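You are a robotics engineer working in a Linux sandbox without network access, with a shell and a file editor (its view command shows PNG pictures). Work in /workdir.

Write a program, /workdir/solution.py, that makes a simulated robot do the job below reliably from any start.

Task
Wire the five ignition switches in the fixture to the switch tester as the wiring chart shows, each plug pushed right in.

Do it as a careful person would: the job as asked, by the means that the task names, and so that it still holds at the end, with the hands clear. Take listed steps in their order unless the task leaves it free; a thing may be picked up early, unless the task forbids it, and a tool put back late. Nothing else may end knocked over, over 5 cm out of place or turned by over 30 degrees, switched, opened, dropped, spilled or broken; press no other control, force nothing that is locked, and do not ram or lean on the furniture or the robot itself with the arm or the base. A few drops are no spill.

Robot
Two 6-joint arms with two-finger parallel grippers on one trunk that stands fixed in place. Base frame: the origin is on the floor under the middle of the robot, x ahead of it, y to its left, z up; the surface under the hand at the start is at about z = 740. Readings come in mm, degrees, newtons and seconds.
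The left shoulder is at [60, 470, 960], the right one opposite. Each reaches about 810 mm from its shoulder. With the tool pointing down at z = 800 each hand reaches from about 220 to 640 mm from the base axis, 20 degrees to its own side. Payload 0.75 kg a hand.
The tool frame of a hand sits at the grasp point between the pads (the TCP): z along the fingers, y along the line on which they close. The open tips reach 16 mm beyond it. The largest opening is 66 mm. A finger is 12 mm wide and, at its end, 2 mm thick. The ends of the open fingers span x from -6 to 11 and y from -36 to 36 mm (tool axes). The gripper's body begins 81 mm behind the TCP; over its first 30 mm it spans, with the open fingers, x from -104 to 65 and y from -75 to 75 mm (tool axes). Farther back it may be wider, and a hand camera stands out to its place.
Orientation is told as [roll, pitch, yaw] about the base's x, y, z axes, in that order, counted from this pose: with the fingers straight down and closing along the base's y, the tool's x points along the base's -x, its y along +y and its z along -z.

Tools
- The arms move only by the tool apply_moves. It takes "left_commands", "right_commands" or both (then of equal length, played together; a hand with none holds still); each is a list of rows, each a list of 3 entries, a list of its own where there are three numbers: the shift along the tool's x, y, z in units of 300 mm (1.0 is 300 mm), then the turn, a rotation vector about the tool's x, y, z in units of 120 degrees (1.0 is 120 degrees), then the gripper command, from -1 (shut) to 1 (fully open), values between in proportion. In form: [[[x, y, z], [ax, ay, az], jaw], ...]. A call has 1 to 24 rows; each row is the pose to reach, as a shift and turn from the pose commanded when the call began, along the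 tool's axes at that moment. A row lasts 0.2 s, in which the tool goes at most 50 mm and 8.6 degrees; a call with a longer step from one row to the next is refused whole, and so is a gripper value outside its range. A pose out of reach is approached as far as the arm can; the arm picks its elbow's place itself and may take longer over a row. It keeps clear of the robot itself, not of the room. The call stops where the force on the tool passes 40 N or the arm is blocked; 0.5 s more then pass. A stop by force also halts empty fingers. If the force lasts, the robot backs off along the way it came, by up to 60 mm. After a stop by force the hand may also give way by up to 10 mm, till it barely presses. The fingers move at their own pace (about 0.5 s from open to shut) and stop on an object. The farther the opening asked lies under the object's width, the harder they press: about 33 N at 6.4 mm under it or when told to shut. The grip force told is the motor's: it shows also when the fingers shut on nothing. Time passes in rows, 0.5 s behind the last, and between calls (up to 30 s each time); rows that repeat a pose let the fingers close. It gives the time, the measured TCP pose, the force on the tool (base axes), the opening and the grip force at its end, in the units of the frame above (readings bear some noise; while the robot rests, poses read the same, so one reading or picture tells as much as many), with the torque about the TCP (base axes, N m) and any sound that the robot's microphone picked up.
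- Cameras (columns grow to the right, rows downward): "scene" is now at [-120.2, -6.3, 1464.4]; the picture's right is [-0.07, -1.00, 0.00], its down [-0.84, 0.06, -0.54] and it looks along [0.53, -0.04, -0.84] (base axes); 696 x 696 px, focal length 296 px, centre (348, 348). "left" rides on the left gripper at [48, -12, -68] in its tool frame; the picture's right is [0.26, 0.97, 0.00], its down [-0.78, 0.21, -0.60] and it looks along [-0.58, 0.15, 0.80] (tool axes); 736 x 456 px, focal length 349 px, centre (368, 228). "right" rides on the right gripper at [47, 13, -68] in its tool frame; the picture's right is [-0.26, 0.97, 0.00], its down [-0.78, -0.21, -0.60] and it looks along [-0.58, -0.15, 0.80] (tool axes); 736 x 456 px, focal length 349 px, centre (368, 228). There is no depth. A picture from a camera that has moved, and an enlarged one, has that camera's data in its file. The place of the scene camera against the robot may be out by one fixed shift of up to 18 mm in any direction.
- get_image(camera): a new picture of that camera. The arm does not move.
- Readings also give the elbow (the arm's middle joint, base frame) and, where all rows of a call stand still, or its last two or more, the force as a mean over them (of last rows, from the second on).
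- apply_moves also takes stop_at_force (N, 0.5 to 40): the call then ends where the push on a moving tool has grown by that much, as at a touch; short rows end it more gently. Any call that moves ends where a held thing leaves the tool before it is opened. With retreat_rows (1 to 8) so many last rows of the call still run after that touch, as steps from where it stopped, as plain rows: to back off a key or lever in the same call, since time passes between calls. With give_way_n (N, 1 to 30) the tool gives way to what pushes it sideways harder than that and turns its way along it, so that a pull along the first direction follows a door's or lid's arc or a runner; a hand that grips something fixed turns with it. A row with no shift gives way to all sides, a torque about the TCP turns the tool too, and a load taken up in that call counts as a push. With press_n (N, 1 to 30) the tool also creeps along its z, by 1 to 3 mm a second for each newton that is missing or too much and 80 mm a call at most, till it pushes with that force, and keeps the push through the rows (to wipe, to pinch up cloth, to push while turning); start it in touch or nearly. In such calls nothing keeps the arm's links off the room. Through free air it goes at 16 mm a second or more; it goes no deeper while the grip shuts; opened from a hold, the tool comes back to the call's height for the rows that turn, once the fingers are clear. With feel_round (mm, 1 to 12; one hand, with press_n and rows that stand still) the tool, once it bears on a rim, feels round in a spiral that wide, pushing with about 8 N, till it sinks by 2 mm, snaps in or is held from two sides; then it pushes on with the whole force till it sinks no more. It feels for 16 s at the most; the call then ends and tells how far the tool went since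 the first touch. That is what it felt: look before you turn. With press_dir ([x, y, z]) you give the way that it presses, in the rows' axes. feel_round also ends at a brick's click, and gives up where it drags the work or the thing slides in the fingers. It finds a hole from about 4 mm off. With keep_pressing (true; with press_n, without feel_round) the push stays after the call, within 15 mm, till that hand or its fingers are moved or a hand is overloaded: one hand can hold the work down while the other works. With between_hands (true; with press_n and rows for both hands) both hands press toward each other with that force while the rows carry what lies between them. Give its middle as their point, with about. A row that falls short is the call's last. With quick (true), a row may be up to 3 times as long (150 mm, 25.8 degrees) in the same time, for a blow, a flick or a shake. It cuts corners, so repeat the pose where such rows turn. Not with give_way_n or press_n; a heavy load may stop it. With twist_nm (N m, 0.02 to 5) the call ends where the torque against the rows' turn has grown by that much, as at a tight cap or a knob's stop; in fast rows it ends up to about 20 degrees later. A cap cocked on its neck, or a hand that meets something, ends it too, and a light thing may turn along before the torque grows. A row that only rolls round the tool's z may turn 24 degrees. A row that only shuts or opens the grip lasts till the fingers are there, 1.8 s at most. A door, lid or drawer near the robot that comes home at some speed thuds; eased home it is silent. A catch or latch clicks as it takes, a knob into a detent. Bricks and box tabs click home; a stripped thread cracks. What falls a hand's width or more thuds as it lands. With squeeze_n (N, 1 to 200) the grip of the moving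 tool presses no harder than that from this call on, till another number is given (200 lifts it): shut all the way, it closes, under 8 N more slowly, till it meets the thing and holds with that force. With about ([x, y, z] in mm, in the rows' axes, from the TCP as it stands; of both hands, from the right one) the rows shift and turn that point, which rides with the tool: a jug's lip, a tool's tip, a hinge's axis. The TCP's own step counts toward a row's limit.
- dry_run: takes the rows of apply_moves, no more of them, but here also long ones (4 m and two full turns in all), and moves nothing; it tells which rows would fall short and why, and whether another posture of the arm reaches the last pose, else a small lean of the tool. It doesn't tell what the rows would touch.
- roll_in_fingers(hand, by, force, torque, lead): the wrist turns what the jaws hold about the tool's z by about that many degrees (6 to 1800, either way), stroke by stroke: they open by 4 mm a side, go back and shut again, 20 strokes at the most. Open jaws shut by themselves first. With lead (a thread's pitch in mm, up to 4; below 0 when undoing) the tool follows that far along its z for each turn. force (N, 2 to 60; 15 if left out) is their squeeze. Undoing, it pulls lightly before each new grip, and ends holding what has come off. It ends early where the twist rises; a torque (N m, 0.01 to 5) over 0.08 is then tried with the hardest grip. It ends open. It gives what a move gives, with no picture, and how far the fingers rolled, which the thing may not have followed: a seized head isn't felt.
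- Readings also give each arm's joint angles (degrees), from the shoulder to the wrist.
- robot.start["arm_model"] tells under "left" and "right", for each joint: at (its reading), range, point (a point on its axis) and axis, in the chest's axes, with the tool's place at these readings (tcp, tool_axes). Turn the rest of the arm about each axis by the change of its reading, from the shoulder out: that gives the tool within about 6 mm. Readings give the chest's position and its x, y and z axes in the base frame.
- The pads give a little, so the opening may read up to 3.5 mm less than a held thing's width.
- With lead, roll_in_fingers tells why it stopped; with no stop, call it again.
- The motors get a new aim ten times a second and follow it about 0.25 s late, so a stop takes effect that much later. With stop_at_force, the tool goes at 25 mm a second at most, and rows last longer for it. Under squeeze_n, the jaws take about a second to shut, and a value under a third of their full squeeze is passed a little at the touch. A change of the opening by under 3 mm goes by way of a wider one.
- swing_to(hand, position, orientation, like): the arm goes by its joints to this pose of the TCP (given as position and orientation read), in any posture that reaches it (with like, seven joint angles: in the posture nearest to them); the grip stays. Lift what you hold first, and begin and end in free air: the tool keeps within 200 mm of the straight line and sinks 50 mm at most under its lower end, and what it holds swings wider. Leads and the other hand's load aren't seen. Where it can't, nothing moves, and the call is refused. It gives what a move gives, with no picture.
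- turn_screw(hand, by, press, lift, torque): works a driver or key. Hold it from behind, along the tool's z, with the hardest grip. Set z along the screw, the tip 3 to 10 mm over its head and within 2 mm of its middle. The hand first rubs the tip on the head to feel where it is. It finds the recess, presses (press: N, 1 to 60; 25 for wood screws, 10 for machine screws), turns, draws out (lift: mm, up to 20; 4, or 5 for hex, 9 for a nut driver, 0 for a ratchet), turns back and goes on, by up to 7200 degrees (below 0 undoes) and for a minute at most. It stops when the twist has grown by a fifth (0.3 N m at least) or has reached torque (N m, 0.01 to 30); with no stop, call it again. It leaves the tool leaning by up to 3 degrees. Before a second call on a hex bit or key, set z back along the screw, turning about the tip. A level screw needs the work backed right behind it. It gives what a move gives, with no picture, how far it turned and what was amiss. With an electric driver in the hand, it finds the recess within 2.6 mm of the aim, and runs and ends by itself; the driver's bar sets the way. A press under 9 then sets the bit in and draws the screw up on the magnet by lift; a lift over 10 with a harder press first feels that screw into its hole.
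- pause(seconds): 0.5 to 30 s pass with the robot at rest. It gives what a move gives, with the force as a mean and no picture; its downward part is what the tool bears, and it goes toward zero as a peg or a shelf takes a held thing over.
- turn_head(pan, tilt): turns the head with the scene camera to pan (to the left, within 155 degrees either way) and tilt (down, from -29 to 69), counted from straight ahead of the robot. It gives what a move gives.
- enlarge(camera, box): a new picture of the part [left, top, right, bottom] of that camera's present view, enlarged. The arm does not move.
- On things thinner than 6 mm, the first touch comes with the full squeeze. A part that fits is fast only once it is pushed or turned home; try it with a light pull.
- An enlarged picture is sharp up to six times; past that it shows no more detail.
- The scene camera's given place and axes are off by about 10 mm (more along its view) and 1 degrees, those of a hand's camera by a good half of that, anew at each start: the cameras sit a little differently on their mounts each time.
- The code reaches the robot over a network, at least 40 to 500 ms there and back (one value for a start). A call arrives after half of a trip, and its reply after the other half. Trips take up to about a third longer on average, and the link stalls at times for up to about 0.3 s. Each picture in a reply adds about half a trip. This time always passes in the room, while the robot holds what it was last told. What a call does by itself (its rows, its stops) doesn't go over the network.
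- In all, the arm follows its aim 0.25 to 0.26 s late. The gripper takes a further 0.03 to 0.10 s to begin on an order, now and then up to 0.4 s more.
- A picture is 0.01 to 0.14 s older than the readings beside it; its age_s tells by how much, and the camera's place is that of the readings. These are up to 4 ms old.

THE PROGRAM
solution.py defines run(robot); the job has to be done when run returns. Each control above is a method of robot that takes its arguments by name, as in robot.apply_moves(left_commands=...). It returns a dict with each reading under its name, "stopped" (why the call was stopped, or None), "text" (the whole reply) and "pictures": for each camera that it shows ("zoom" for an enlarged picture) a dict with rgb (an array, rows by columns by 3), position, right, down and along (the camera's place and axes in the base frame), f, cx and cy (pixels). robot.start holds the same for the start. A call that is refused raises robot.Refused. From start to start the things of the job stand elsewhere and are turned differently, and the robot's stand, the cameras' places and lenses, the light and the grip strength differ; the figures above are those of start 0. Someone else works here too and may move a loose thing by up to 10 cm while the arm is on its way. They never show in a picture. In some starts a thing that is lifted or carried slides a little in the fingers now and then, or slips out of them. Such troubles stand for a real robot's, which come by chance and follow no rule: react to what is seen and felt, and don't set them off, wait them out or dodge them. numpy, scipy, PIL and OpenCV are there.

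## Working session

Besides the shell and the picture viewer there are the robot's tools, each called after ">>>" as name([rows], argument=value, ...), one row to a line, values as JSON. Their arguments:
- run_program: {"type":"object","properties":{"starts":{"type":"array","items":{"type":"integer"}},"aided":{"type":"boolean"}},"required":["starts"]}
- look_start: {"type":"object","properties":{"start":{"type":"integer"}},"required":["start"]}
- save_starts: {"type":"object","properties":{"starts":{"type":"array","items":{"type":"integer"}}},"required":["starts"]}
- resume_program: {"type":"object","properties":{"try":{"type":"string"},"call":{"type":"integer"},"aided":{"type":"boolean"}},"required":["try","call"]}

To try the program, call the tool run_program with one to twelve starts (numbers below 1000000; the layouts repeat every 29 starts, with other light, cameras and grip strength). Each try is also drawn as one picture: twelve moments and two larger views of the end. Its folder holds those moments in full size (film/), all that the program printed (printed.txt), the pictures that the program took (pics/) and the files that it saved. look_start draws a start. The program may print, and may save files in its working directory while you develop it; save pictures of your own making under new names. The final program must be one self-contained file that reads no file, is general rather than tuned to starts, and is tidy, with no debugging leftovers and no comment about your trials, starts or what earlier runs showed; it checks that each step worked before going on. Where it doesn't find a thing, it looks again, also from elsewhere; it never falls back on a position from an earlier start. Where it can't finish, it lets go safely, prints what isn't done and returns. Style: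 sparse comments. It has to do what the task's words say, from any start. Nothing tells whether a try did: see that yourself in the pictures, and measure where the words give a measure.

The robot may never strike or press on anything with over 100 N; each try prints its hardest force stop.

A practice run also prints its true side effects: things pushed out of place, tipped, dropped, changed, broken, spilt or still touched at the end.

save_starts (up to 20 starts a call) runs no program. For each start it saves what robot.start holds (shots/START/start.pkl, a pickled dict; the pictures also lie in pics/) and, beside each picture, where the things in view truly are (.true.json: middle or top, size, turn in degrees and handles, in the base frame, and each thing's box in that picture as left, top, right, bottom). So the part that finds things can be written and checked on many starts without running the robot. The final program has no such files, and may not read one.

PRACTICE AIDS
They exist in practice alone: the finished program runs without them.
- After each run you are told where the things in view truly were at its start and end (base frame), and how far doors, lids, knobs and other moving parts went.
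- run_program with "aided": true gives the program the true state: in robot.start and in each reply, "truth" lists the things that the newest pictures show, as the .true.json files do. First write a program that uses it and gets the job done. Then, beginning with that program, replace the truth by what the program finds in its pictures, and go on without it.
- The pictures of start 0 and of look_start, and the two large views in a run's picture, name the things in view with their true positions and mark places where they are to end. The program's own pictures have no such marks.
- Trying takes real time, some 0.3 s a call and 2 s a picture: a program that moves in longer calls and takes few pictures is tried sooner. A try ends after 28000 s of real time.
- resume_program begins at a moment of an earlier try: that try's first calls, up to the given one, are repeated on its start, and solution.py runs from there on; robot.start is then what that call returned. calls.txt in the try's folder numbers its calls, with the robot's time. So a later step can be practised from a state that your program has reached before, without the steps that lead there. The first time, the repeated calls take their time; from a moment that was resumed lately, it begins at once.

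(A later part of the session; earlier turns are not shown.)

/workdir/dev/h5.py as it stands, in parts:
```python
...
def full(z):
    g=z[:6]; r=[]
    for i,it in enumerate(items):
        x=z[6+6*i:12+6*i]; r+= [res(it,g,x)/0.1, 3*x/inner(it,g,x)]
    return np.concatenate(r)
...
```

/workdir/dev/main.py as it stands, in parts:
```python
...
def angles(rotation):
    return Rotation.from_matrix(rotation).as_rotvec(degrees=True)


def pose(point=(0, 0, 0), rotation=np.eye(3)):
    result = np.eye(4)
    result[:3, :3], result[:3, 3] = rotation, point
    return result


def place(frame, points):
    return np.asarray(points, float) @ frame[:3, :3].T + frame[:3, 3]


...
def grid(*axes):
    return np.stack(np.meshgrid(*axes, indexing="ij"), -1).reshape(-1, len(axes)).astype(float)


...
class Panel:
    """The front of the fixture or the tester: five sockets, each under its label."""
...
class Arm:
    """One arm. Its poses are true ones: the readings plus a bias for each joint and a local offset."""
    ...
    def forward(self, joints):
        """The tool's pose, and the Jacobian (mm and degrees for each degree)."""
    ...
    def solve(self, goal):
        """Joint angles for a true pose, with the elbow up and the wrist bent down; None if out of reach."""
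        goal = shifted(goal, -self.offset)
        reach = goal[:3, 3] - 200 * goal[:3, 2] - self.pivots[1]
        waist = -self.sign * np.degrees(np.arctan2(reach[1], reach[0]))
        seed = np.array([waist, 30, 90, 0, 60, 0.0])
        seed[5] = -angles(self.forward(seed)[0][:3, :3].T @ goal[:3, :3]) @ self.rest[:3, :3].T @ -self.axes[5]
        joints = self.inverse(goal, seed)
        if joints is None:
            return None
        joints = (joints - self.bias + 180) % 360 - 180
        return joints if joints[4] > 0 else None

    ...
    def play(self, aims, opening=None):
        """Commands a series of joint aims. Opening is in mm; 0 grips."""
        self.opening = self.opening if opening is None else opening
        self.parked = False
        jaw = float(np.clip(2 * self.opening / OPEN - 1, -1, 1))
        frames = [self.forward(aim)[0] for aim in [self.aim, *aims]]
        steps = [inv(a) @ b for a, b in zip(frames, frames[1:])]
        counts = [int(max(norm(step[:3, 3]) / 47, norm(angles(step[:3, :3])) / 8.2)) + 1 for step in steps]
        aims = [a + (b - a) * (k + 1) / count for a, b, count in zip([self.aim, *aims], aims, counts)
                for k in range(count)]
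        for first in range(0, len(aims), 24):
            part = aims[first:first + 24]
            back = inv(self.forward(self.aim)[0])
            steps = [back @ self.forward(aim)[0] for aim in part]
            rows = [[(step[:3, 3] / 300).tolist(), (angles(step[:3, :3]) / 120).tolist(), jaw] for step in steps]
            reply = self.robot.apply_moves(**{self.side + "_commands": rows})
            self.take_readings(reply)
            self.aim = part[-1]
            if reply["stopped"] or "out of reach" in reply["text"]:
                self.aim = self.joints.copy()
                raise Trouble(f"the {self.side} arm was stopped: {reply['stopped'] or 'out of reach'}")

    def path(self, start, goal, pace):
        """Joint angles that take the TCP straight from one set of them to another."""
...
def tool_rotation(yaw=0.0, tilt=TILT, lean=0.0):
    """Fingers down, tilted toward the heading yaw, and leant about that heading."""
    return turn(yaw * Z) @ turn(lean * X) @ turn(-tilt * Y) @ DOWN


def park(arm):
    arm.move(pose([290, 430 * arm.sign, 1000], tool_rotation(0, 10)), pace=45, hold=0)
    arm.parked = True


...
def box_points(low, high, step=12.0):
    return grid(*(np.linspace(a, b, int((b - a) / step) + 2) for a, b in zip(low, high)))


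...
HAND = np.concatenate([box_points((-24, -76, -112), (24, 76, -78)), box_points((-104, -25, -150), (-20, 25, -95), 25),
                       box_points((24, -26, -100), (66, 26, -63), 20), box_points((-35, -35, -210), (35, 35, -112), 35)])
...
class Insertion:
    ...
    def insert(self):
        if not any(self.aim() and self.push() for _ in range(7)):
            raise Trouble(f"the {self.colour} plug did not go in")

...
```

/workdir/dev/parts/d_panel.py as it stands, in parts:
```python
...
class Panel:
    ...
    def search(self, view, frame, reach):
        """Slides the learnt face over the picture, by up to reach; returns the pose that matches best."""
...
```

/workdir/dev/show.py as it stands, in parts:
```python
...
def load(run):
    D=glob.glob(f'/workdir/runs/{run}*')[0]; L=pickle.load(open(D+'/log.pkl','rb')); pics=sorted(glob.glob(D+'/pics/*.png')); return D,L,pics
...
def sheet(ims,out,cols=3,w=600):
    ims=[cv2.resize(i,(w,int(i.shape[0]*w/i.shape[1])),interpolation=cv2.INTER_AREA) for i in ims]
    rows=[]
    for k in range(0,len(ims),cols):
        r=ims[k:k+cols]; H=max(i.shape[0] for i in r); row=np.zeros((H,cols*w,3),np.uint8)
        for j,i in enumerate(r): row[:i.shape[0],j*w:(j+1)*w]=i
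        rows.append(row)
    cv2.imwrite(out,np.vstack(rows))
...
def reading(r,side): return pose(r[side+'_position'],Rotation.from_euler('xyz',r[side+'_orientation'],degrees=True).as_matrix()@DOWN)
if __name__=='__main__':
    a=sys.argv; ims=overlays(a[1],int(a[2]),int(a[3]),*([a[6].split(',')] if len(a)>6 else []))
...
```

View /workdir/view/a.png

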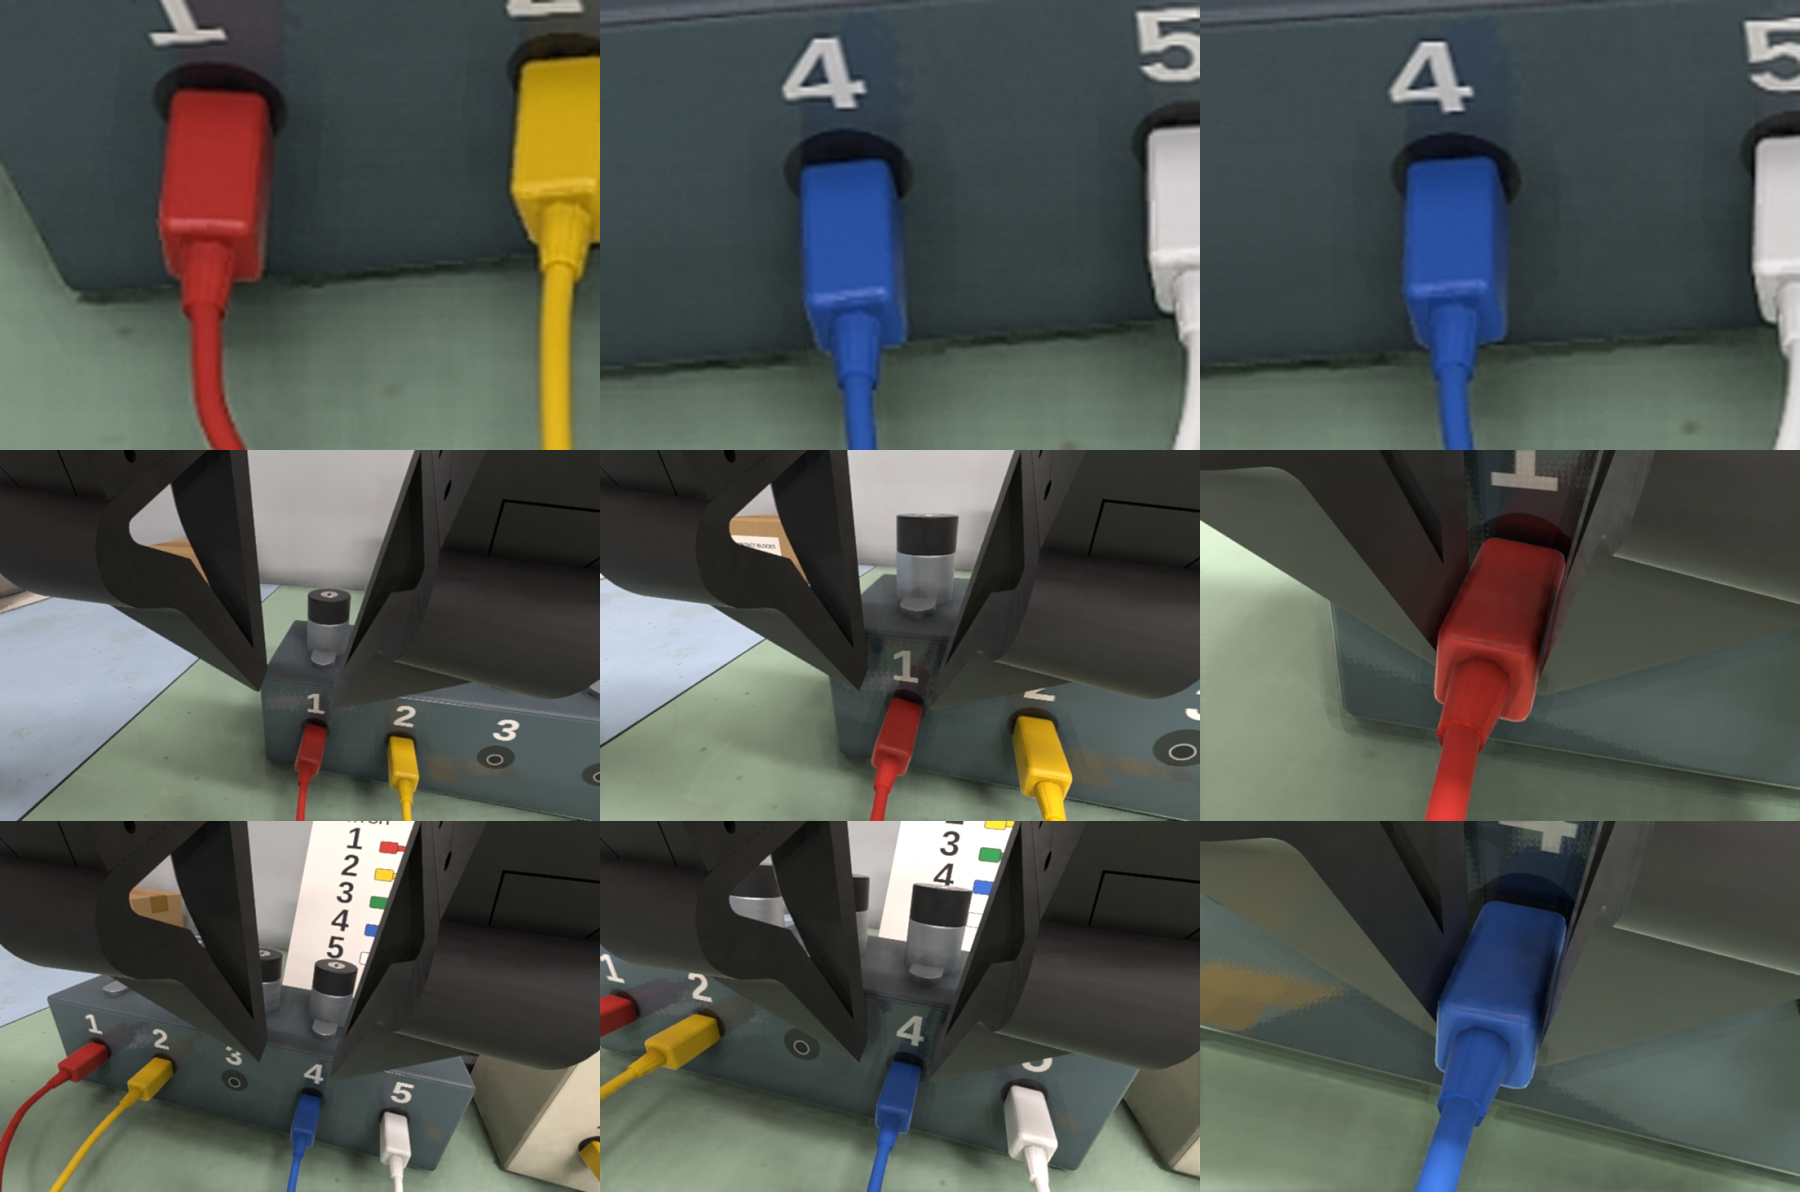

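```bash
cd /workdir/dev && cat > k3.py <<'EOF'
from show import *
np.set_printoptions(precision=2,suppress=True,linewidth=200)
import matplotlib; matplotlib.use('Agg'); import matplotlib.pyplot as plt
fig,ax=plt.subplots(2,6,figsize=(18,7))
for run in sys.argv[1:]:
    D,L,pics=load(run); rows={'left':[], 'right':[]}
    for name,a,k,r,t in L:
        if name=='call' and a=='apply_moves': last=r
        if name=='play' and not last['stopped'] and 'out of reach' not in last['text']:
            s=a[0]; J=r['J'].copy(); 
            tau=np.degrees(J[:3]).T@r['force']/1000+J[3:].T@np.array(last[s+'_moment'])
            rows[s].append(np.r_[r['aim']-r['joints'],-tau,r['force']])
    for i,s in enumerate(rows):
        R=np.array(rows[s])
        for j in range(6):
            ax[i,j].plot(R[:,j],R[:,6+j],'.',ms=3); ax[i,j].grid(True)
        print(run,s,[np.polyfit(R[:,j],R[:,6+j],1).round(2).tolist() for j in range(6)])
plt.tight_layout(); plt.savefig('/workdir/view/a.png',dpi=90)
EOF
python k3.py 012_start0 012_start1 012_start12
```

```text
Traceback (most recent call last):
  File "/workdir/dev/k3.py", line 3, in <module>
    import matplotlib; matplotlib.use('Agg'); import matplotlib.pyplot as plt
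    ^^^^^^^^^^^^^^^^^
ModuleNotFoundError: No module named 'matplotlib'
```

```bash
cd /workdir/dev && cat >> show.py <<'EOF'
def scatter(sets,title='',size=(300,300)):
    im=np.full((size[1],size[0],3),255,np.uint8); A=np.concatenate([np.c_[x,y] for x,y in sets]); lo,hi=A.min(0),A.max(0); lo=lo-0.05*(hi-lo); hi=hi+0.05*(hi-lo)
    px=lambda p:(int((p[0]-lo[0])/(hi[0]-lo[0])*size[0]),int(size[1]-(p[1]-lo[1])/(hi[1]-lo[1])*size[1]))
    cv2.line(im,px([0,lo[1]]),px([0,hi[1]]),(200,200,200)); cv2.line(im,px([lo[0],0]),px([hi[0],0]),(200,200,200))
    for (x,y),c in zip(sets,[(200,0,0),(0,0,200),(0,140,0),(0,0,0),(160,0,160),(0,160,160)]*9):
        for p in zip(x,y): cv2.circle(im,px(p),1,c,-1)
    cv2.putText(im,title,(3,12),0,0.42,(0,0,0)); cv2.putText(im,f'x {lo[0]:.2f}..{hi[0]:.2f} y {lo[1]:.2f}..{hi[1]:.2f}',(3,size[1]-4),0,0.42,(0,0,0)); cv2.rectangle(im,(0,0),size,(0,0,0)); return im
EOF
python - <<'EOF'
s=open('show.py').read()
i=s.index("if __name__"); j=s.index("def scatter")
open('show.py','w').write(s[:i]+s[j:]+s[i:j])
s=open('k3.py').read()
s=s.replace("import matplotlib; matplotlib.use('Agg'); import matplotlib.pyplot as plt\nfig,ax=plt.subplots(2,6,figsize=(18,7))\n","S=[[] for _ in range(12)]\n")
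s=s.replace("ax[i,j].plot(R[:,j],R[:,6+j],'.',ms=3); ax[i,j].grid(True)","S[6*i+j].append((R[:,j],R[:,6+j]))")
s=s.replace("plt.tight_layout(); plt.savefig('/workdir/view/a.png',dpi=90)","sheet([scatter(x,str(k)) for k,x in enumerate(S)],'/workdir/view/a.png',6,300)")
open('k3.py','w').write(s)
EOF
python k3.py 012_start0 012_start1 012_start12
```

```text
012_start0 left [[0.68, 0.01], [1.22, 0.29], [3.29, -0.75], [0.41, -0.2], [1.86, -0.73], [0.05, -0.03]]
012_start0 right [[0.51, 0.01], [1.1, 0.43], [2.31, -0.71], [0.3, -0.07], [1.95, -0.47], [0.09, -0.03]]
012_start1 left [[0.46, 0.05], [1.06, 0.3], [3.3, -0.58], [0.43, -0.12], [2.1, -0.69], [0.06, -0.03]]
012_start1 right [[0.55, 0.11], [0.87, 0.17], [3.6, -0.62], [0.43, -0.15], [1.86, -0.97], [0.1, -0.03]]
012_start12 left [[0.39, -0.1], [0.71, 0.42], [2.18, 0.16], [0.47, -0.04], [1.64, 0.09], [0.1, 0.01]]
012_start12 right [[0.75, 0.08], [1.33, 0.38], [3.37, -0.5], [0.44, -0.14], [1.77, -0.55], [0.06, -0.02]]
```

View /workdir/view/a.png

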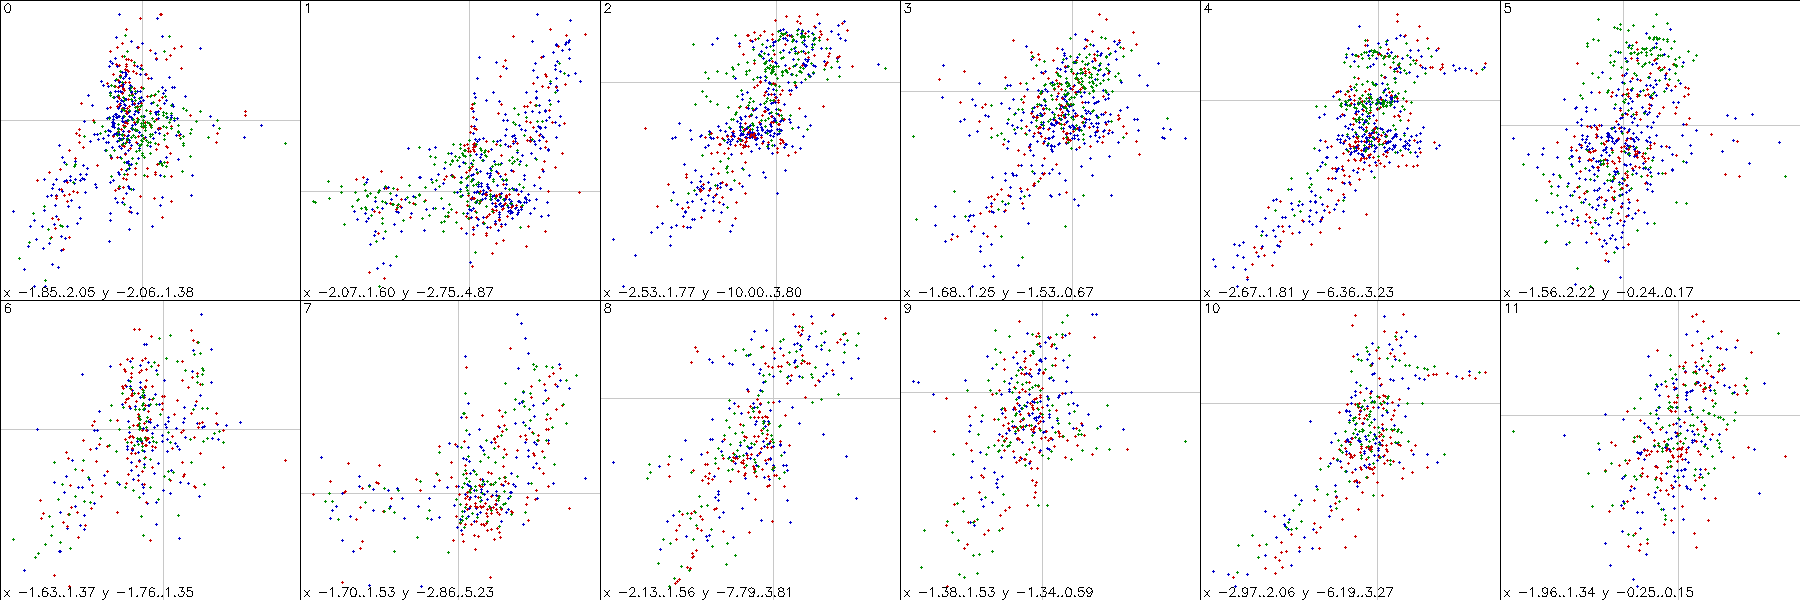

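```bash
cd /workdir/dev && cat > k4.py <<'EOF'
from show import *
np.set_printoptions(precision=2,suppress=True,linewidth=200)
S=[[] for _ in range(6)]; ALL=[]
for run in sys.argv[1:]:
    D,L,pics=load(run); rows=[]; prev=None
    for name,a,k,r,t in L:
        if name=='call' and a=='apply_moves': last=r
        if name=='play':
            s=a[0]; J=r['J'].copy()
            tau=-(np.degrees(J[:3]).T@r['force']/1000+J[3:].T@np.array(last[s+'_moment']))
            cur=(s,r['aim']-r['joints'],tau,r['force'],r['aim'],r['joints'],J,r['tool'])
            if last['stopped']: prev=None; continue
            if prev and prev[0]==s and prev[3][0]<-10 and cur[3][0]<-10 and r['gap']<13 and (J[:3]@(cur[4]-prev[4]))[0]>4:
                rows.append(np.r_[cur[1]-prev[1],cur[2]-prev[2]]); ALL.append((J,cur[1]-prev[1],cur[3]-prev[3],cur[5]-prev[5]))
            prev=cur
    R=np.array(rows)
    for j in range(6): S[j].append((R[:,j],R[:,6+j]))
    print(run,len(R),[round(R[:,6+j].sum()/R[:,j].sum(),2) for j in range(6)],R.mean(0))
sheet([scatter(x,str(k)) for k,x in enumerate(S)],'/workdir/view/a.png',6,300)
for J,d,f,dq in ALL[::5]: print('lag',d,'->',J@d,'df',f,'tau for 10N',np.degrees(J[0])/100)
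EOF
python k4.py 012_start0 012_start1 012_start12
```

```text
012_start0 36 [np.float64(1.49), np.float64(6.74), np.float64(5.47), np.float64(0.68), np.float64(1.53), np.float64(-0.11)] [-0.27  0.1  -0.27 -0.39 -0.81  0.13 -0.41  0.69 -1.49 -0.26 -1.24 -0.01]
012_start1 19 [np.float64(1.85), np.float64(33.07), np.float64(20.28), np.float64(0.65), np.float64(1.21), np.float64(0.08)] [-0.24  0.04 -0.05 -0.3  -0.92  0.09 -0.44  1.21 -0.97 -0.2  -1.11  0.01]
012_start12 12 [np.float64(1.4), np.float64(8.07), np.float64(8.55), np.float64(0.76), np.float64(1.14), np.float64(0.12)] [-0.3   0.12 -0.14 -0.31 -0.83  0.13 -0.42  0.96 -1.17 -0.24 -0.94  0.02]
lag [-0.17  0.09 -0.14 -0.17 -1.38  0.45] -> [ 4.14  2.58  1.71  1.19 -0.87 -0.12] df [-10.5 -10.1   6.1] tau for 10N [-4.39 -1.17 -1.98 -1.08 -0.94  0.  ]
lag [-0.3   0.21 -0.52 -0.11  0.25 -0.1 ] -> [ 3.26 -2.06  0.65 -0.06 -0.14 -0.24] df [-0.6  1.7 -0.1] tau for 10N [-4.4  -1.16 -1.77 -1.29 -1.11  0.  ]
lag [-0.06  0.16 -0.23 -0.49 -0.74  0.79] -> [ 3.6  -1.1   0.55 -0.45 -0.8   0.35] df [-3.1  0.5  4.7] tau for 10N [-2.39 -1.43 -3.22 -0.77 -1.37  0.  ]
lag [-0.4   0.07 -0.63  0.19 -0.32 -0.71] -> [ 5.18 -0.11  2.34 -0.35 -0.5  -0.24] df [-2.2 -0.4  1.9] tau for 10N [-1.9  -1.5  -3.42 -0.79 -1.    0.  ]
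lag [-0.26  0.07 -0.14 -0.47 -0.8   0.16] -> [ 4.31 -0.1   1.01 -0.43 -0.77 -0.1 ] df [-5.5  3.6  3.7] tau for 10N [-3.41 -1.24 -2.52 -1.08 -1.03  0.  ]
lag [-0.27  0.05 -0.08 -0.39 -0.98  0.2 ] -> [ 4.17 -0.61  0.91 -0.63 -0.75 -0.1 ] df [-5.1  3.8  2.2] tau for 10N [-3.39 -1.25 -2.55 -1.05 -0.95  0.  ]
lag [-0.45  0.11 -0.29 -0.39 -1.3  -0.19] -> [ 6.5  -1.05  1.69 -0.84 -1.   -0.4 ] df [-10.8   6.7   8. ] tau for 10N [-3.38 -1.21 -2.55 -1.04 -0.92  0.  ]
lag [-0.07  0.15 -0.15 -0.41 -0.86  0.29] -> [ 2.91  1.78  0.32  0.5  -0.68  0.23] df [-6.8 -4.   3.6] tau for 10N [-2.91 -1.34 -2.82 -0.93 -1.01  0.  ]
lag [-0.23  0.05 -0.09 -0.24 -0.41  0.02] -> [ 3.09  0.69  0.64 -0.22 -0.41  0.03] df [-4.   2.1  3.9] tau for 10N [-4.4  -1.08 -1.89 -1.2  -0.88 -0.  ]
lag [-0.27 -0.38  0.2  -0.27 -1.   -0.08] -> [ 4.22  0.45  3.73  0.68 -0.81  0.31] df [2.3 2.5 0.3] tau for 10N [-3.85 -1.21 -2.05 -1.26 -0.98 -0.  ]
lag [-0.19 -0.05  0.03 -0.52 -0.96  0.31] -> [ 2.59 -1.34  1.03 -0.64 -0.57 -0.36] df [-5.9  2.1  4. ] tau for 10N [-2.46 -1.31 -3.03 -0.88 -0.63 -0.  ]
lag [-0.18 -0.    0.02 -0.39 -0.74  0.28] -> [ 2.92 -0.8   0.7  -0.54 -0.51 -0.06] df [-3.   1.1  3.4] tau for 10N [-4.34 -0.97 -1.85 -1.3  -0.59  0.  ]
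lag [-0.53  0.56 -1.06 -0.14 -0.56 -0.11] -> [ 7.42  1.6   0.8   0.72 -0.59 -0.1 ] df [-11.   -6.9   6.9] tau for 10N [-3.58 -1.1  -2.37 -1.05 -0.54  0.  ]
lag [-0.21  0.08  0.01 -0.54 -0.94  0.49] -> [ 2.16  1.19 -0.11  0.67 -0.42  0.21] df [-6.8 -2.4  8.5] tau for 10N [-2.1  -1.36 -3.28 -0.79 -0.55  0.  ]
```

```bash
cd /workdir/dev && cat > k5.py <<'EOF'
from show import *
np.set_printoptions(precision=1,suppress=True,linewidth=200)
D,L,pics=load(sys.argv[1]); rows=[]
for name,a,k,r,t in L:
    if name=='call' and a=='apply_moves': last=r; n=t
    if name=='play' and int(sys.argv[2])<=n<=int(sys.argv[3]):
        s=a[0]; J=r['J']; tau=-(np.degrees(J[:3]).T@r['force']/1000+J[3:].T@np.array(last[s+'_moment']))
        print(n,s[0],r['tool'][:3,3],'F',r['force'],'M',last[s+'_moment'],'lag',np.round(r['aim']-r['joints'],2).tolist(),'tau',tau,[l for l in last['text'].split('\n') if 'heard' in l])
EOF
python k5.py 012_start12 40 125
```

```text
42 l [430.5  43.3 790. ] F [-4.7  7.8  2.2] M [-0.01, 0.07, -0.06] lag [-0.19, 0.66, -0.96, 0.11, 0.48, 0.24] tau [ 0.8 -0.3 -2.4 -0.2 -1.6  0. ] []
43 l [433.4  43.2 790.3] F [-5.6  8.4  2. ] M [-0.05, -0.08, 0.03] lag [-0.23, 0.29, -0.08, 0.11, 0.0, -0.29] tau [ 0.7 -0.5 -2.6 -0.2 -1.8 -0. ] []
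44 l [438.2  40.3 788. ] F [-11.4  10.4   3.9] M [-0.05, -0.06, 0.07] lag [-1.28, 0.52, -0.81, -0.47, -0.07, -0.56] tau [-1.  -0.3 -3.6 -0.8 -2.5 -0.1] []
45 l [437.7  38.9 787.5] F [ 0.9 -2.4 -0.8] M [-0.07, 0.01, 0.03] lag [-0.24, -0.02, -0.05, -0.13, 0.13, -0.21] tau [-0.5  0.   0.6 -0.1  0.5 -0.1] []
46 l [426.9  43.4 788. ] F [-3.3  4.   3.1] M [0.03, 0.06, 0.08] lag [-0.24, 0.17, -0.33, 0.2, 0.26, -0.49] tau [ 0.1  0.8 -0.8 -0.1 -0.9 -0.1] []
49 l [429.1  43.6 790.2] F [-0.4 -1.4 -4.7] M [-0.07, -0.05, 0.05] lag [-0.4, -1.09, -0.4, -0.01, -0.15, -0.42] tau [-0.6 -2.4 -1.  -0.4  0.2 -0.1] []
50 l [434.8  42.9 792. ] F [-5.5  7.4  1. ] M [-0.07, -0.03, 0.0] lag [-0.14, 0.63, -0.51, 0.11, 0.33, 0.06] tau [ 0.4 -0.9 -2.7 -0.3 -1.6 -0. ] []
51 l [434.3  43.3 791.7] F [-3.2  4.7  2.1] M [0.15, -0.02, -0.08] lag [-0.13, 0.66, -0.57, 0.24, 0.39, 0.12] tau [ 0.3  0.1 -1.4  0.  -1.1  0.1] []
52 l [442.   43.6 791.5] F [-13.5  13.6   6.9] M [0.01, -0.13, 0.16] lag [-0.87, 0.82, -0.72, -0.33, -0.52, -0.39] tau [-0.5  0.8 -3.9 -0.7 -3.2 -0.1] []
53 l [447.4  43.9 791.5] F [-16.5  14.7  10.3] M [0.1, 0.04, 0.24] lag [-1.04, 0.82, -0.7, -0.72, -1.26, -0.12] tau [-1.2  2.2 -3.8 -0.9 -3.7 -0.2] ['heard: snap']
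54 l [447.5  43.9 791.4] F [-16.1  14.   11.2] M [0.14, 0.06, 0.31] lag [-1.22, 0.99, -1.06, -0.62, -1.18, -0.42] tau [-1.2  2.8 -3.3 -0.8 -3.5 -0.2] []
55 l [447.1  43.8 791.5] F [-5.   4.   3.8] M [0.0, -0.1, 0.06] lag [-0.2, 0.09, -0.13, -0.08, -0.18, -0.29] tau [-0.6  1.2 -0.7 -0.2 -0.9 -0.1] []
56 l [448.3  43.  791.5] F [-3.3  2.2  0.7] M [0.03, -0.04, 0.09] lag [-0.07, 0.1, -0.17, -0.1, 0.33, 0.1] tau [-0.5 -0.2 -1.  -0.3 -0.6 -0.1] []
57 l [403.1  43.4 899. ] F [ 4.7 -8.  -2.2] M [-0.01, -0.02, 0.05] lag [0.29, -1.2, 0.36, 0.09, 0.03, -0.25] tau [-0.6 -0.6  1.9  0.   1.7 -0. ] []
58 l [286.7 428.2 997.7] F [ 4.2 -1.4  1.8] M [0.03, -0.08, 0.09] lag [-0.06, 0.3, -1.2, -0.79, 1.55, -0.13] tau [-0.   0.3  1.8 -0.1  1.  -0.1] []
63 r [ 395.3 -265.1  816.4] F [1.2 1.1 2.8] M [-0.05, 0.11, -0.03] lag [0.28, 0.39, 0.09, -0.41, -0.05, 0.76] tau [-0.1  1.2  1.   0.3  0.   0. ] []
65 r [ 406.2 -295.6  785.2] F [1.3 1.6 3.5] M [-0.05, 0.11, -0.03] lag [-0.13, 0.47, 0.2, -0.46, -0.05, 0.4] tau [-0.3  1.6  1.3  0.3  0.1  0. ] []
67 r [ 410.  -303.4  761.5] F [-2.5 -2.2  3. ] M [-0.06, 0.09, -0.03] lag [-0.2, 0.09, -0.05, 0.1, -0.24, -0.01] tau [ 0.4  0.4 -1.  -0.1 -0.9  0. ] []
68 r [ 410.8 -303.   761.3] F [-1.2 -0.2  2.1] M [-0.04, 0.09, 0.01] lag [-0.24, 0.2, -0.06, 0.06, -0.14, 0.17] tau [-0.1  0.5 -0.2 -0.  -0.3  0.1] []
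69 r [ 409.6 -302.7  757.4] F [-1.8 -3.4  7.2] M [0.12, -0.04, 0.0] lag [0.35, 0.51, 0.48, 0.12, -0.37, 0.32] tau [ 0.9  2.2 -0.2  0.3 -1.1 -0. ] []
70 r [ 409.9 -302.5  757.4] F [-0.5 -1.5  8.4] M [-0.04, -0.01, -0.1] lag [0.34, 0.51, 0.49, 0.2, -0.3, 0.27] tau [ 0.6  3.   0.8  0.4 -0.9 -0.1] []
71 r [ 391.7 -301.9  802.5] F [ 6.3  4.8 -4.2] M [0.11, -0.1, 0.03] lag [0.41, -1.43, 0.86, -0.03, 0.02, 0.29] tau [-0.6 -0.2  2.5  0.4  1.8 -0. ] []
73 r [ 435.9 -175.7  863.4] F [-5.4 -6.1  0.4] M [-0.09, 0.0, -0.04] lag [0.15, 0.21, -0.55, 0.13, -0.58, -0.11] tau [ 0.7 -0.6 -2.8 -0.3 -1.5  0. ] []
75 r [ 451.2 -176.   789.7] F [-6.7 -5.5  1.9] M [0.07, -0.02, 0.04] lag [-0.24, 0.36, -0.5, 0.09, -0.13, -0.31] tau [ 0.1 -0.4 -2.7 -0.4 -1.2  0. ] []
78 r [ 457.8 -172.9  790.8] F [-3.8 -3.5  2.7] M [-0.09, 0.02, -0.05] lag [-0.13, 0.45, -0.38, -0.25, 0.35, 0.16] tau [ 0.3  0.4 -1.3 -0.1 -0.8  0. ] []
79 r [ 465.4 -173.3  789.8] F [-20.8 -12.9  12. ] M [-0.01, -0.09, -0.19] lag [-1.11, 0.96, -1.26, -0.48, -0.64, -0.49] tau [-1.   2.2 -5.6 -1.  -3.1 -0.2] []
80 r [ 465.2 -172.7  790.1] F [-2.9 -0.4  4.3] M [-0.04, 0.06, -0.11] lag [-0.29, 0.09, -0.14, 0.32, -0.22, -0.98] tau [-0.6  1.7  0.3 -0.1 -0.2 -0.1] []
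81 r [ 452.5 -174.5  791. ] F [-5.1 -5.3  1.7] M [0.08, -0.07, 0.01] lag [-0.33, 0.51, -0.42, 0.38, -0.04, -0.49] tau [ 0.5 -0.3 -2.3 -0.3 -1.  -0. ] []
84 r [ 457.5 -175.4  789.9] F [-5.5 -6.   2.3] M [0.06, -0.06, 0.04] lag [-0.11, 0.44, -0.52, 0.26, 0.31, -0.48] tau [ 0.7 -0.1 -2.4 -0.2 -1.2  0. ] []
85 r [ 459.1 -173.5  790.9] F [-6.  -4.7  1.6] M [0.06, -0.07, 0.0] lag [-0.16, 0.45, -0.23, -0.31, 0.1, -0.0] tau [ 0.  -0.4 -2.4 -0.3 -1.  -0. ] []
86 r [ 469.4 -173.6  791.7] F [-17.1 -11.    8.2] M [-0.03, -0.15, -0.1] lag [-0.71, 0.93, -0.76, -0.77, -0.69, 0.19] tau [-0.6  1.  -5.1 -0.8 -2.8 -0.1] []
87 r [ 473.6 -173.6  791.6] F [-23.5 -15.9  13.6] M [-0.05, -0.12, -0.07] lag [-1.01, 1.13, -1.13, -0.88, -1.35, -0.01] tau [-0.6  2.4 -6.5 -0.9 -3.9 -0. ] ['heard: snap']
88 r [ 473.6 -173.6  791.5] F [-25.2 -15.7  15.5] M [-0.07, -0.11, -0.05] lag [-1.18, 1.27, -1.41, -0.81, -1.43, -0.24] tau [-1.2  3.2 -6.4 -1.  -4.  -0. ] []
89 r [ 473.2 -173.4  791.8] F [-3.4 -2.5 -0.5] M [0.05, 0.0, 0.08] lag [-0.22, 0.07, 0.0, -0.21, -0.46, -0.06] tau [-0.1 -0.9 -1.7 -0.2 -0.6  0. ] []
90 r [ 473.7 -172.8  792.1] F [-2.  -1.1 -0.3] M [-0.15, 0.0, -0.01] lag [-0.24, 0.04, 0.09, -0.17, -0.39, -0.09] tau [-0.2 -0.6 -1.  -0.1 -0.5  0.1] []
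91 r [ 428.4 -170.9  904.9] F [ 5.1  5.7 -2. ] M [0.07, -0.04, -0.04] lag [0.07, -0.69, 0.69, 0.09, -0.31, -0.12] tau [-0.5 -0.5  1.8  0.1  1.4 -0.1] []
92 r [ 290.7 -427.5 1002.9] F [4.8 1.9 2.8] M [-0.01, -0.08, -0.06] lag [-0.47, -0.23, 0.12, -0.25, 0.95, -0.58] tau [-0.2  0.5  2.3 -0.   1.2 -0.1] []
97 r [ 435.8 -267.5  815.7] F [1.9 1.3 2.2] M [-0.07, 0.11, -0.01] lag [-0.18, -0.2, 0.3, -0.09, 0.18, 0.06] tau [-0.1  1.1  1.2  0.4  0.2  0.1] []
99 r [ 433.8 -300.1  787.3] F [0.7 1.  2.1] M [-0.06, 0.06, -0.04] lag [-0.2, 0.33, 0.36, -0.45, -0.1, 0.39] tau [-0.2  1.   0.8  0.2  0.   0. ] []
101 r [ 433.1 -306.4  767.4] F [-5.3 -2.1  3. ] M [-0.09, 0.05, -0.02] lag [-0.24, 0.49, -0.53, -0.54, -0.24, 0.74] tau [-0.1  0.1 -1.8 -0.4 -0.8  0. ] []
102 r [ 435.  -306.   767.2] F [-4.8 -2.5  2.2] M [-0.07, 0.02, -0.04] lag [-0.02, 0.43, -0.32, -0.15, 0.29, 0.33] tau [ 0.2 -0.2 -1.8 -0.4 -0.8  0. ] []
103 r [ 436.1 -306.5  763.7] F [-9.7 -6.6 12.2] M [0.05, 0.23, 0.07] lag [0.32, 0.61, -0.18, -0.86, -0.54, 1.1] tau [ 0.8  2.5 -2.6 -0.4 -2.1  0.1] []
104 r [ 437.1 -305.   763.4] F [-4.7 -3.7  7.4] M [-0.06, 0.1, -0.01] lag [0.22, 0.51, -0.12, -0.39, -0.26, 0.75] tau [ 0.6  1.7 -1.1 -0.1 -1.3  0. ] []
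105 r [ 420.6 -303.8  808.8] F [ 6.3  3.  -4.6] M [0.11, -0.05, 0.01] lag [0.57, -1.29, 0.88, -0.32, 0.25, 0.37] tau [-0.  -0.7  1.8  0.4  1.2 -0.1] []
107 r [435.6 -77.8 861.2] F [-6.1 -8.3  0.1] M [0.0, -0.05, -0.04] lag [0.04, 0.45, -1.54, 0.53, 0.23, -0.48] tau [ 0.7 -0.9 -3.1 -0.4 -1.9 -0. ] []
109 r [453.1 -76.7 790.5] F [-6.7 -7.8  2. ] M [-0.03, -0.05, -0.06] lag [-0.33, 0.58, -1.0, 0.4, 0.22, -0.88] tau [ 0.4 -0.6 -2.9 -0.4 -1.8 -0. ] []
112 r [460.3 -72.4 791.4] F [-5.4 -5.5  2.9] M [-0.1, 0.09, -0.01] lag [-0.43, 0.26, -0.23, 0.35, 0.05, -0.24] tau [ 0.   0.3 -1.8 -0.3 -1.3  0. ] []
113 r [462.4 -73.1 792.3] F [-7.  -8.1  2.5] M [0.08, -0.08, 0.0] lag [-0.2, 0.24, 0.02, -0.34, 0.06, 0.45] tau [ 0.4 -0.2 -2.7 -0.4 -1.7 -0. ] []
114 r [471.4 -73.5 792.3] F [-15.9 -14.4   8.7] M [0.01, -0.09, -0.13] lag [-0.88, 0.81, -0.81, 0.05, -0.67, -0.59] tau [-0.4  1.6 -4.1 -0.7 -3.3 -0.1] []
115 r [475.7 -73.3 792.4] F [-22.4 -20.7  13.2] M [-0.07, -0.05, -0.15] lag [-1.09, 0.78, -0.56, -0.41, -1.98, -0.23] tau [-0.3  2.7 -5.6 -0.9 -4.9 -0.1] ['heard: snap']
116 r [475.8 -73.3 792.4] F [-21.8 -17.5  14. ] M [-0.19, 0.16, -0.29] lag [-1.24, 1.01, -1.02, -0.67, -1.85, -0.55] tau [-1.3  3.4 -4.6 -1.  -4.4 -0.2] []
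117 r [475.5 -73.2 792.6] F [-1.9  0.3  4.2] M [-0.09, 0.07, 0.0] lag [-0.21, 0.06, -0.05, -0.03, -0.33, -0.14] tau [-0.9  2.2  0.9  0.  -0.   0. ] []
118 r [476.8 -72.  792.9] F [-2.6 -3.2  1. ] M [0.0, 0.09, 0.0] lag [-0.19, -0.01, 0.08, 0.15, 0.03, -0.24] tau [ 0.3 -0.1 -1.1 -0.2 -0.7  0. ] []
119 r [431.9 -69.3 902.8] F [ 6.5  9.2 -1.5] M [-0.03, -0.1, 0.1] lag [0.15, -1.0, 0.64, 0.14, 0.31, 0.33] tau [-0.9 -0.2  2.6  0.4  2.1  0.1] []
120 r [ 292.1 -429.8 1000.3] F [4.  1.  1.7] M [0.02, -0.1, -0.07] lag [0.51, -0.41, -0.28, -0.73, 1.71, 0.34] tau [-0.   0.3  1.7  0.   1.  -0.1] []
125 l [397.5 190.8 819.8] F [-0.4 -0.9  2.5] M [0.08, 0.05, -0.07] lag [0.25, 0.59, 0.14, -0.14, 0.19, 0.7] tau [-0.5  1.1  0.6  0.1 -0.1  0.1] []
```

```bash
cd /workdir && cp solution.py dev/wrapper.py
cat > solution.py <<'EOF'
import sys; sys.path.insert(0,'/workdir/dev')
import pickle, re
from main import *
def run(robot):
    arms=[Arm(robot,s) for s in ('left','right')]
    out=[]
    for arm in arms: park(arm)
    for arm in arms:
        back=inv(arm.forward(arm.aim)[0])
        for yaw in ((0,45,90,135) if arm.sign>0 else (90,)):
            for lean in (-30,0,30):
                for y in (0,70,140,210,280,350):
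                    poses=[pose([x,y*arm.sign,757],tool_rotation(yaw*arm.sign,27,lean*arm.sign)) for x in range(400,160,-10)]
                    rows=[[((back@p)[:3,3]/300).tolist(),(angles((back@p)[:3,:3])/120).tolist(),0.0] for p in poses]
                    try: t=robot.dry_run(**{arm.side+'_commands':rows})['text']
                    except robot.Refused as e: t='REFUSED '+str(e)
                    out.append((arm.side,yaw,lean,y,poses,t))
    pickle.dump(out,open('out.pkl','wb'))
EOF
```

```text
(no output)
```

>>> run_program(starts=[12])

```text
start 12: the program ran to its end; ended at 17 s after 92 calls; force stops 0; side effects: none; picture: runs/013_start12/film.png
truly, at the start (base frame, mm): red lead middle [403.0, -129.0, 743.0]; red plug middle [438.0, 139.0, 748.0], turned 165.0 degrees; red plug middle [396.0, -401.0, 746.0], turned 19.0 degrees; yellow lead middle [432.0, -43.0, 743.0]; yellow plug middle [415.0, 228.0, 746.0], turned -63.0 degrees; yellow plug middle [448.0, -314.0, 746.0], turned -125.0 degrees; green lead middle [265.0, -92.0, 743.0]; green plug middle [252.0, 180.0, 746.0], turned -142.0 degrees; green plug middle [279.0, -363.0, 746.0], turned -67.0 degrees; blue lead middle [380.0, 62.0, 744.0]; blue plug middle [415.0, 331.0, 746.0], turned 14.0 degrees; blue plug middle [350.0, -207.0, 747.0], turned -95.0 degrees; white lead middle [345.0, -64.0, 744.0]; white plug middle [304.0, 199.0, 746.0], turned -175.0 degrees; white plug middle [420.0, -325.0, 747.0], turned -76.0 degrees; switch fixture middle [505.0, 143.0, 797.0], turned -85.0 degrees
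truly, at the end (base frame, mm): red lead middle [403.0, -129.0, 743.0]; red plug middle [438.0, 139.0, 748.0], turned 165.0 degrees; red plug middle [396.0, -401.0, 746.0], turned 19.0 degrees; yellow lead middle [432.0, -43.0, 743.0]; yellow plug middle [415.0, 228.0, 746.0], turned -63.0 degrees; yellow plug middle [448.0, -314.0, 746.0], turned -125.0 degrees; green lead middle [265.0, -92.0, 743.0]; green plug middle [252.0, 180.0, 746.0], turned -142.0 degrees; green plug middle [279.0, -363.0, 746.0], turned -67.0 degrees; blue lead middle [380.0, 62.0, 744.0]; blue plug middle [415.0, 331.0, 746.0], turned 14.0 degrees; blue plug middle [350.0, -207.0, 747.0], turned -95.0 degrees; white lead middle [345.0, -64.0, 744.0]; white plug middle [304.0, 199.0, 746.0], turned -175.0 degrees; white plug middle [420.0, -325.0, 747.0], turned -76.0 degrees; dial hub middle [333.0, -550.0, 745.0], turned -90.0 degrees
```

```bash
cd /workdir && cp dev/wrapper.py solution.py && cd dev && python - <<'EOF'
import pickle,re
O=pickle.load(open('/workdir/runs/013_start12/out.pkl','rb'))
for k in (0,13,14,50): print(O[k][:4],O[k][5][:700]); print()
EOF
```

```text
('left', 0, -30, 0) left hand would fall short: row 15, 16, 17, 18, 19, 20, 21, 22, 23, 24 (row 15: the arm would meet the robot's body; short by 11.0 mm and 0.0 degrees; no clear posture reaches the last pose from here)

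('left', 0, 30, 70) left hand would fall short: row 15, 16, 17, 18, 19, 20, 21, 22, 23, 24 (row 15: the arm would meet the robot's body; short by 10.0 mm and 0.0 degrees; no clear posture reaches the last pose from here)

('left', 0, 30, 140) left hand would fall short: row 15, 16, 17, 18, 19, 20, 21, 22, 23, 24 (row 15: the arm would meet the robot's body; short by 11.0 mm and 0.0 degrees; no clear posture reaches the last pose from here)

('left', 90, 30, 140) left hand would fall short: row 1, 2, 20, 21, 22, 23, 24 (row 1: joint 2 at its end (1 is at the shoulder); short by 12.0 mm and 2.0 degrees; no clear posture reaches the last pose from here)
```

```bash
cd /workdir/dev && cat > b1.py <<'EOF'
from show import *
import re
np.set_printoptions(precision=0,suppress=True,linewidth=200)
O=pickle.load(open('/workdir/runs/013_start12/out.pkl','rb'))
res={}
for side,yaw,lean,y,poses,t in O:
    m=re.search(r'fall short: row ([\d, ]+) \(row (\d+): ([^;]*); short by ([\d.]+)',t)
    if not m: res.setdefault((side,yaw,lean),[]).append('  ok  '); continue
    rows=[int(x) for x in m.group(1).split(',')]
    k=24
    while k in rows: k-=1
    res.setdefault((side,yaw,lean),[]).append(f"{400-10*k if k<24 else 0:4d}{'b' if 'body' in t else 'j'}{'*' if len(rows)>24-k else ' '}")
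for k,v in res.items(): print(f'{str(k):22}',*v)
print(set(re.findall(r'row \d+: ([^;]*);',' '.join(o[5] for o in O))))
EOF
python b1.py
```

```text
('left', 0, -30)        260b   400j   400j   320j   260j   260b 
('left', 0, 0)          260b   260b   260b   260b   260b   260b 
('left', 0, 30)         260j*  260b   260b   260b   260b   260b 
('left', 45, -30)       280b   280j   380j   400j   400j   400j 
('left', 45, 0)         260j*  260b   260b   260b   260b   260b 
('left', 45, 30)        400j   220j*  230b   230b   220b   220b 
('left', 90, -30)       300j*  370j   400j   400j   400j   400j 
('left', 90, 0)         240j*  240b   240b   240b   240b   240b 
('left', 90, 30)        400j   210j*  210j*  210b   210b   210b 
('left', 135, -30)      400j   400j   400j   400j   400j   400j 
('left', 135, 0)        400j   400j   400j   360j   280j   210b 
('left', 135, 30)       200j*  200j*  200b   200b   200b   200b 
('right', 90, -30)      310j*  370j   400j   400j   400j   400j 
('right', 90, 0)        240j*  240j*  240b   240b   240b   240b 
('right', 90, 30)       400j   210j*  210j*  210b   210b   210b 
{'joint 2 at its end (1 is at the shoulder)', 'joint 4 at its end (1 is at the shoulder)', 'joint 6 at its end (1 is at the shoulder)', "the arm can't take that pose from this posture", 'joint 2, 6 at its end (1 is at the shoulder)', "the arm would meet the robot's body"}
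```

```bash
cd /workdir/dev && cat > b2.py <<'EOF'
from show import *
import re
np.set_printoptions(precision=0,suppress=True,linewidth=200)
O=pickle.load(open('/workdir/runs/013_start12/out.pkl','rb'))
for side,yaw,lean,y,poses,t in O:
    m=re.search(r'fall short: row ([\d, ]+) \(row (\d+): ([^;]*); short by ([\d.]+)',t)
    if m and 'body' in m.group(3) and y in (210,350):
        p=poses[int(m.group(2))-1]; P=place(p,HAND); k=P[:,0].argmin()
        print(side,yaw,lean,y,'x',p[0,3],'short',m.group(4),'min hand x',P[k].round(),HAND[k].round(),'rail',place(p,box_points((-24,-76,-112),(24,76,-78)))[:,0].min().round())
EOF
python b2.py
```

```text
left 0 -30 350 x 260.0 short 11.0 min hand x [133. 405. 923.] [  35.  -35. -210.] rail 188.0
left 0 0 210 x 260.0 short 11.0 min hand x [133. 175. 928.] [  35.  -35. -210.] rail 188.0
left 0 0 350 x 260.0 short 11.0 min hand x [133. 315. 928.] [  35.  -35. -210.] rail 188.0
left 0 30 210 x 260.0 short 11.0 min hand x [133.  94. 888.] [  35.  -35. -210.] rail 188.0
left 0 30 350 x 260.0 short 11.0 min hand x [133. 234. 888.] [  35.  -35. -210.] rail 188.0
left 45 0 210 x 260.0 short 7.0 min hand x [146. 145. 928.] [  35.   35. -210.] rail 155.0
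left 45 0 350 x 260.0 short 8.0 min hand x [146. 285. 928.] [  35.   35. -210.] rail 155.0
left 45 30 210 x 230.0 short 4.0 min hand x [161. 131. 821.] [  66.   26. -100.] rail 164.0
left 45 30 350 x 220.0 short 13.0 min hand x [151. 271. 821.] [  66.   26. -100.] rail 154.0
left 90 0 210 x 240.0 short 10.0 min hand x [164. 181. 868.] [ -24.   76. -112.] rail 164.0
left 90 0 350 x 240.0 short 10.0 min hand x [164. 321. 868.] [ -24.   76. -112.] rail 164.0
left 90 30 210 x 210.0 short 4.0 min hand x [173. 153. 846.] [ 24.  76. -78.] rail 173.0
left 90 30 350 x 210.0 short 4.0 min hand x [173. 293. 846.] [ 24.  76. -78.] rail 173.0
left 135 0 350 x 210.0 short 12.0 min hand x [157. 367. 889.] [-104.   25.  -95.] rail 166.0
left 135 30 210 x 200.0 short 6.0 min hand x [192. 182. 865.] [-24.  76. -78.] rail 192.0
left 135 30 350 x 200.0 short 6.0 min hand x [192. 322. 865.] [-24.  76. -78.] rail 192.0
right 90 0 210 x 240.0 short 10.0 min hand x [ 164. -181.  868.] [ -24.  -76. -112.] rail 164.0
right 90 0 350 x 240.0 short 10.0 min hand x [ 164. -321.  868.] [ -24.  -76. -112.] rail 164.0
right 90 30 210 x 210.0 short 4.0 min hand x [ 173. -153.  846.] [ 24. -76. -78.] rail 173.0
right 90 30 350 x 210.0 short 4.0 min hand x [ 173. -293.  846.] [ 24. -76. -78.] rail 173.0
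```

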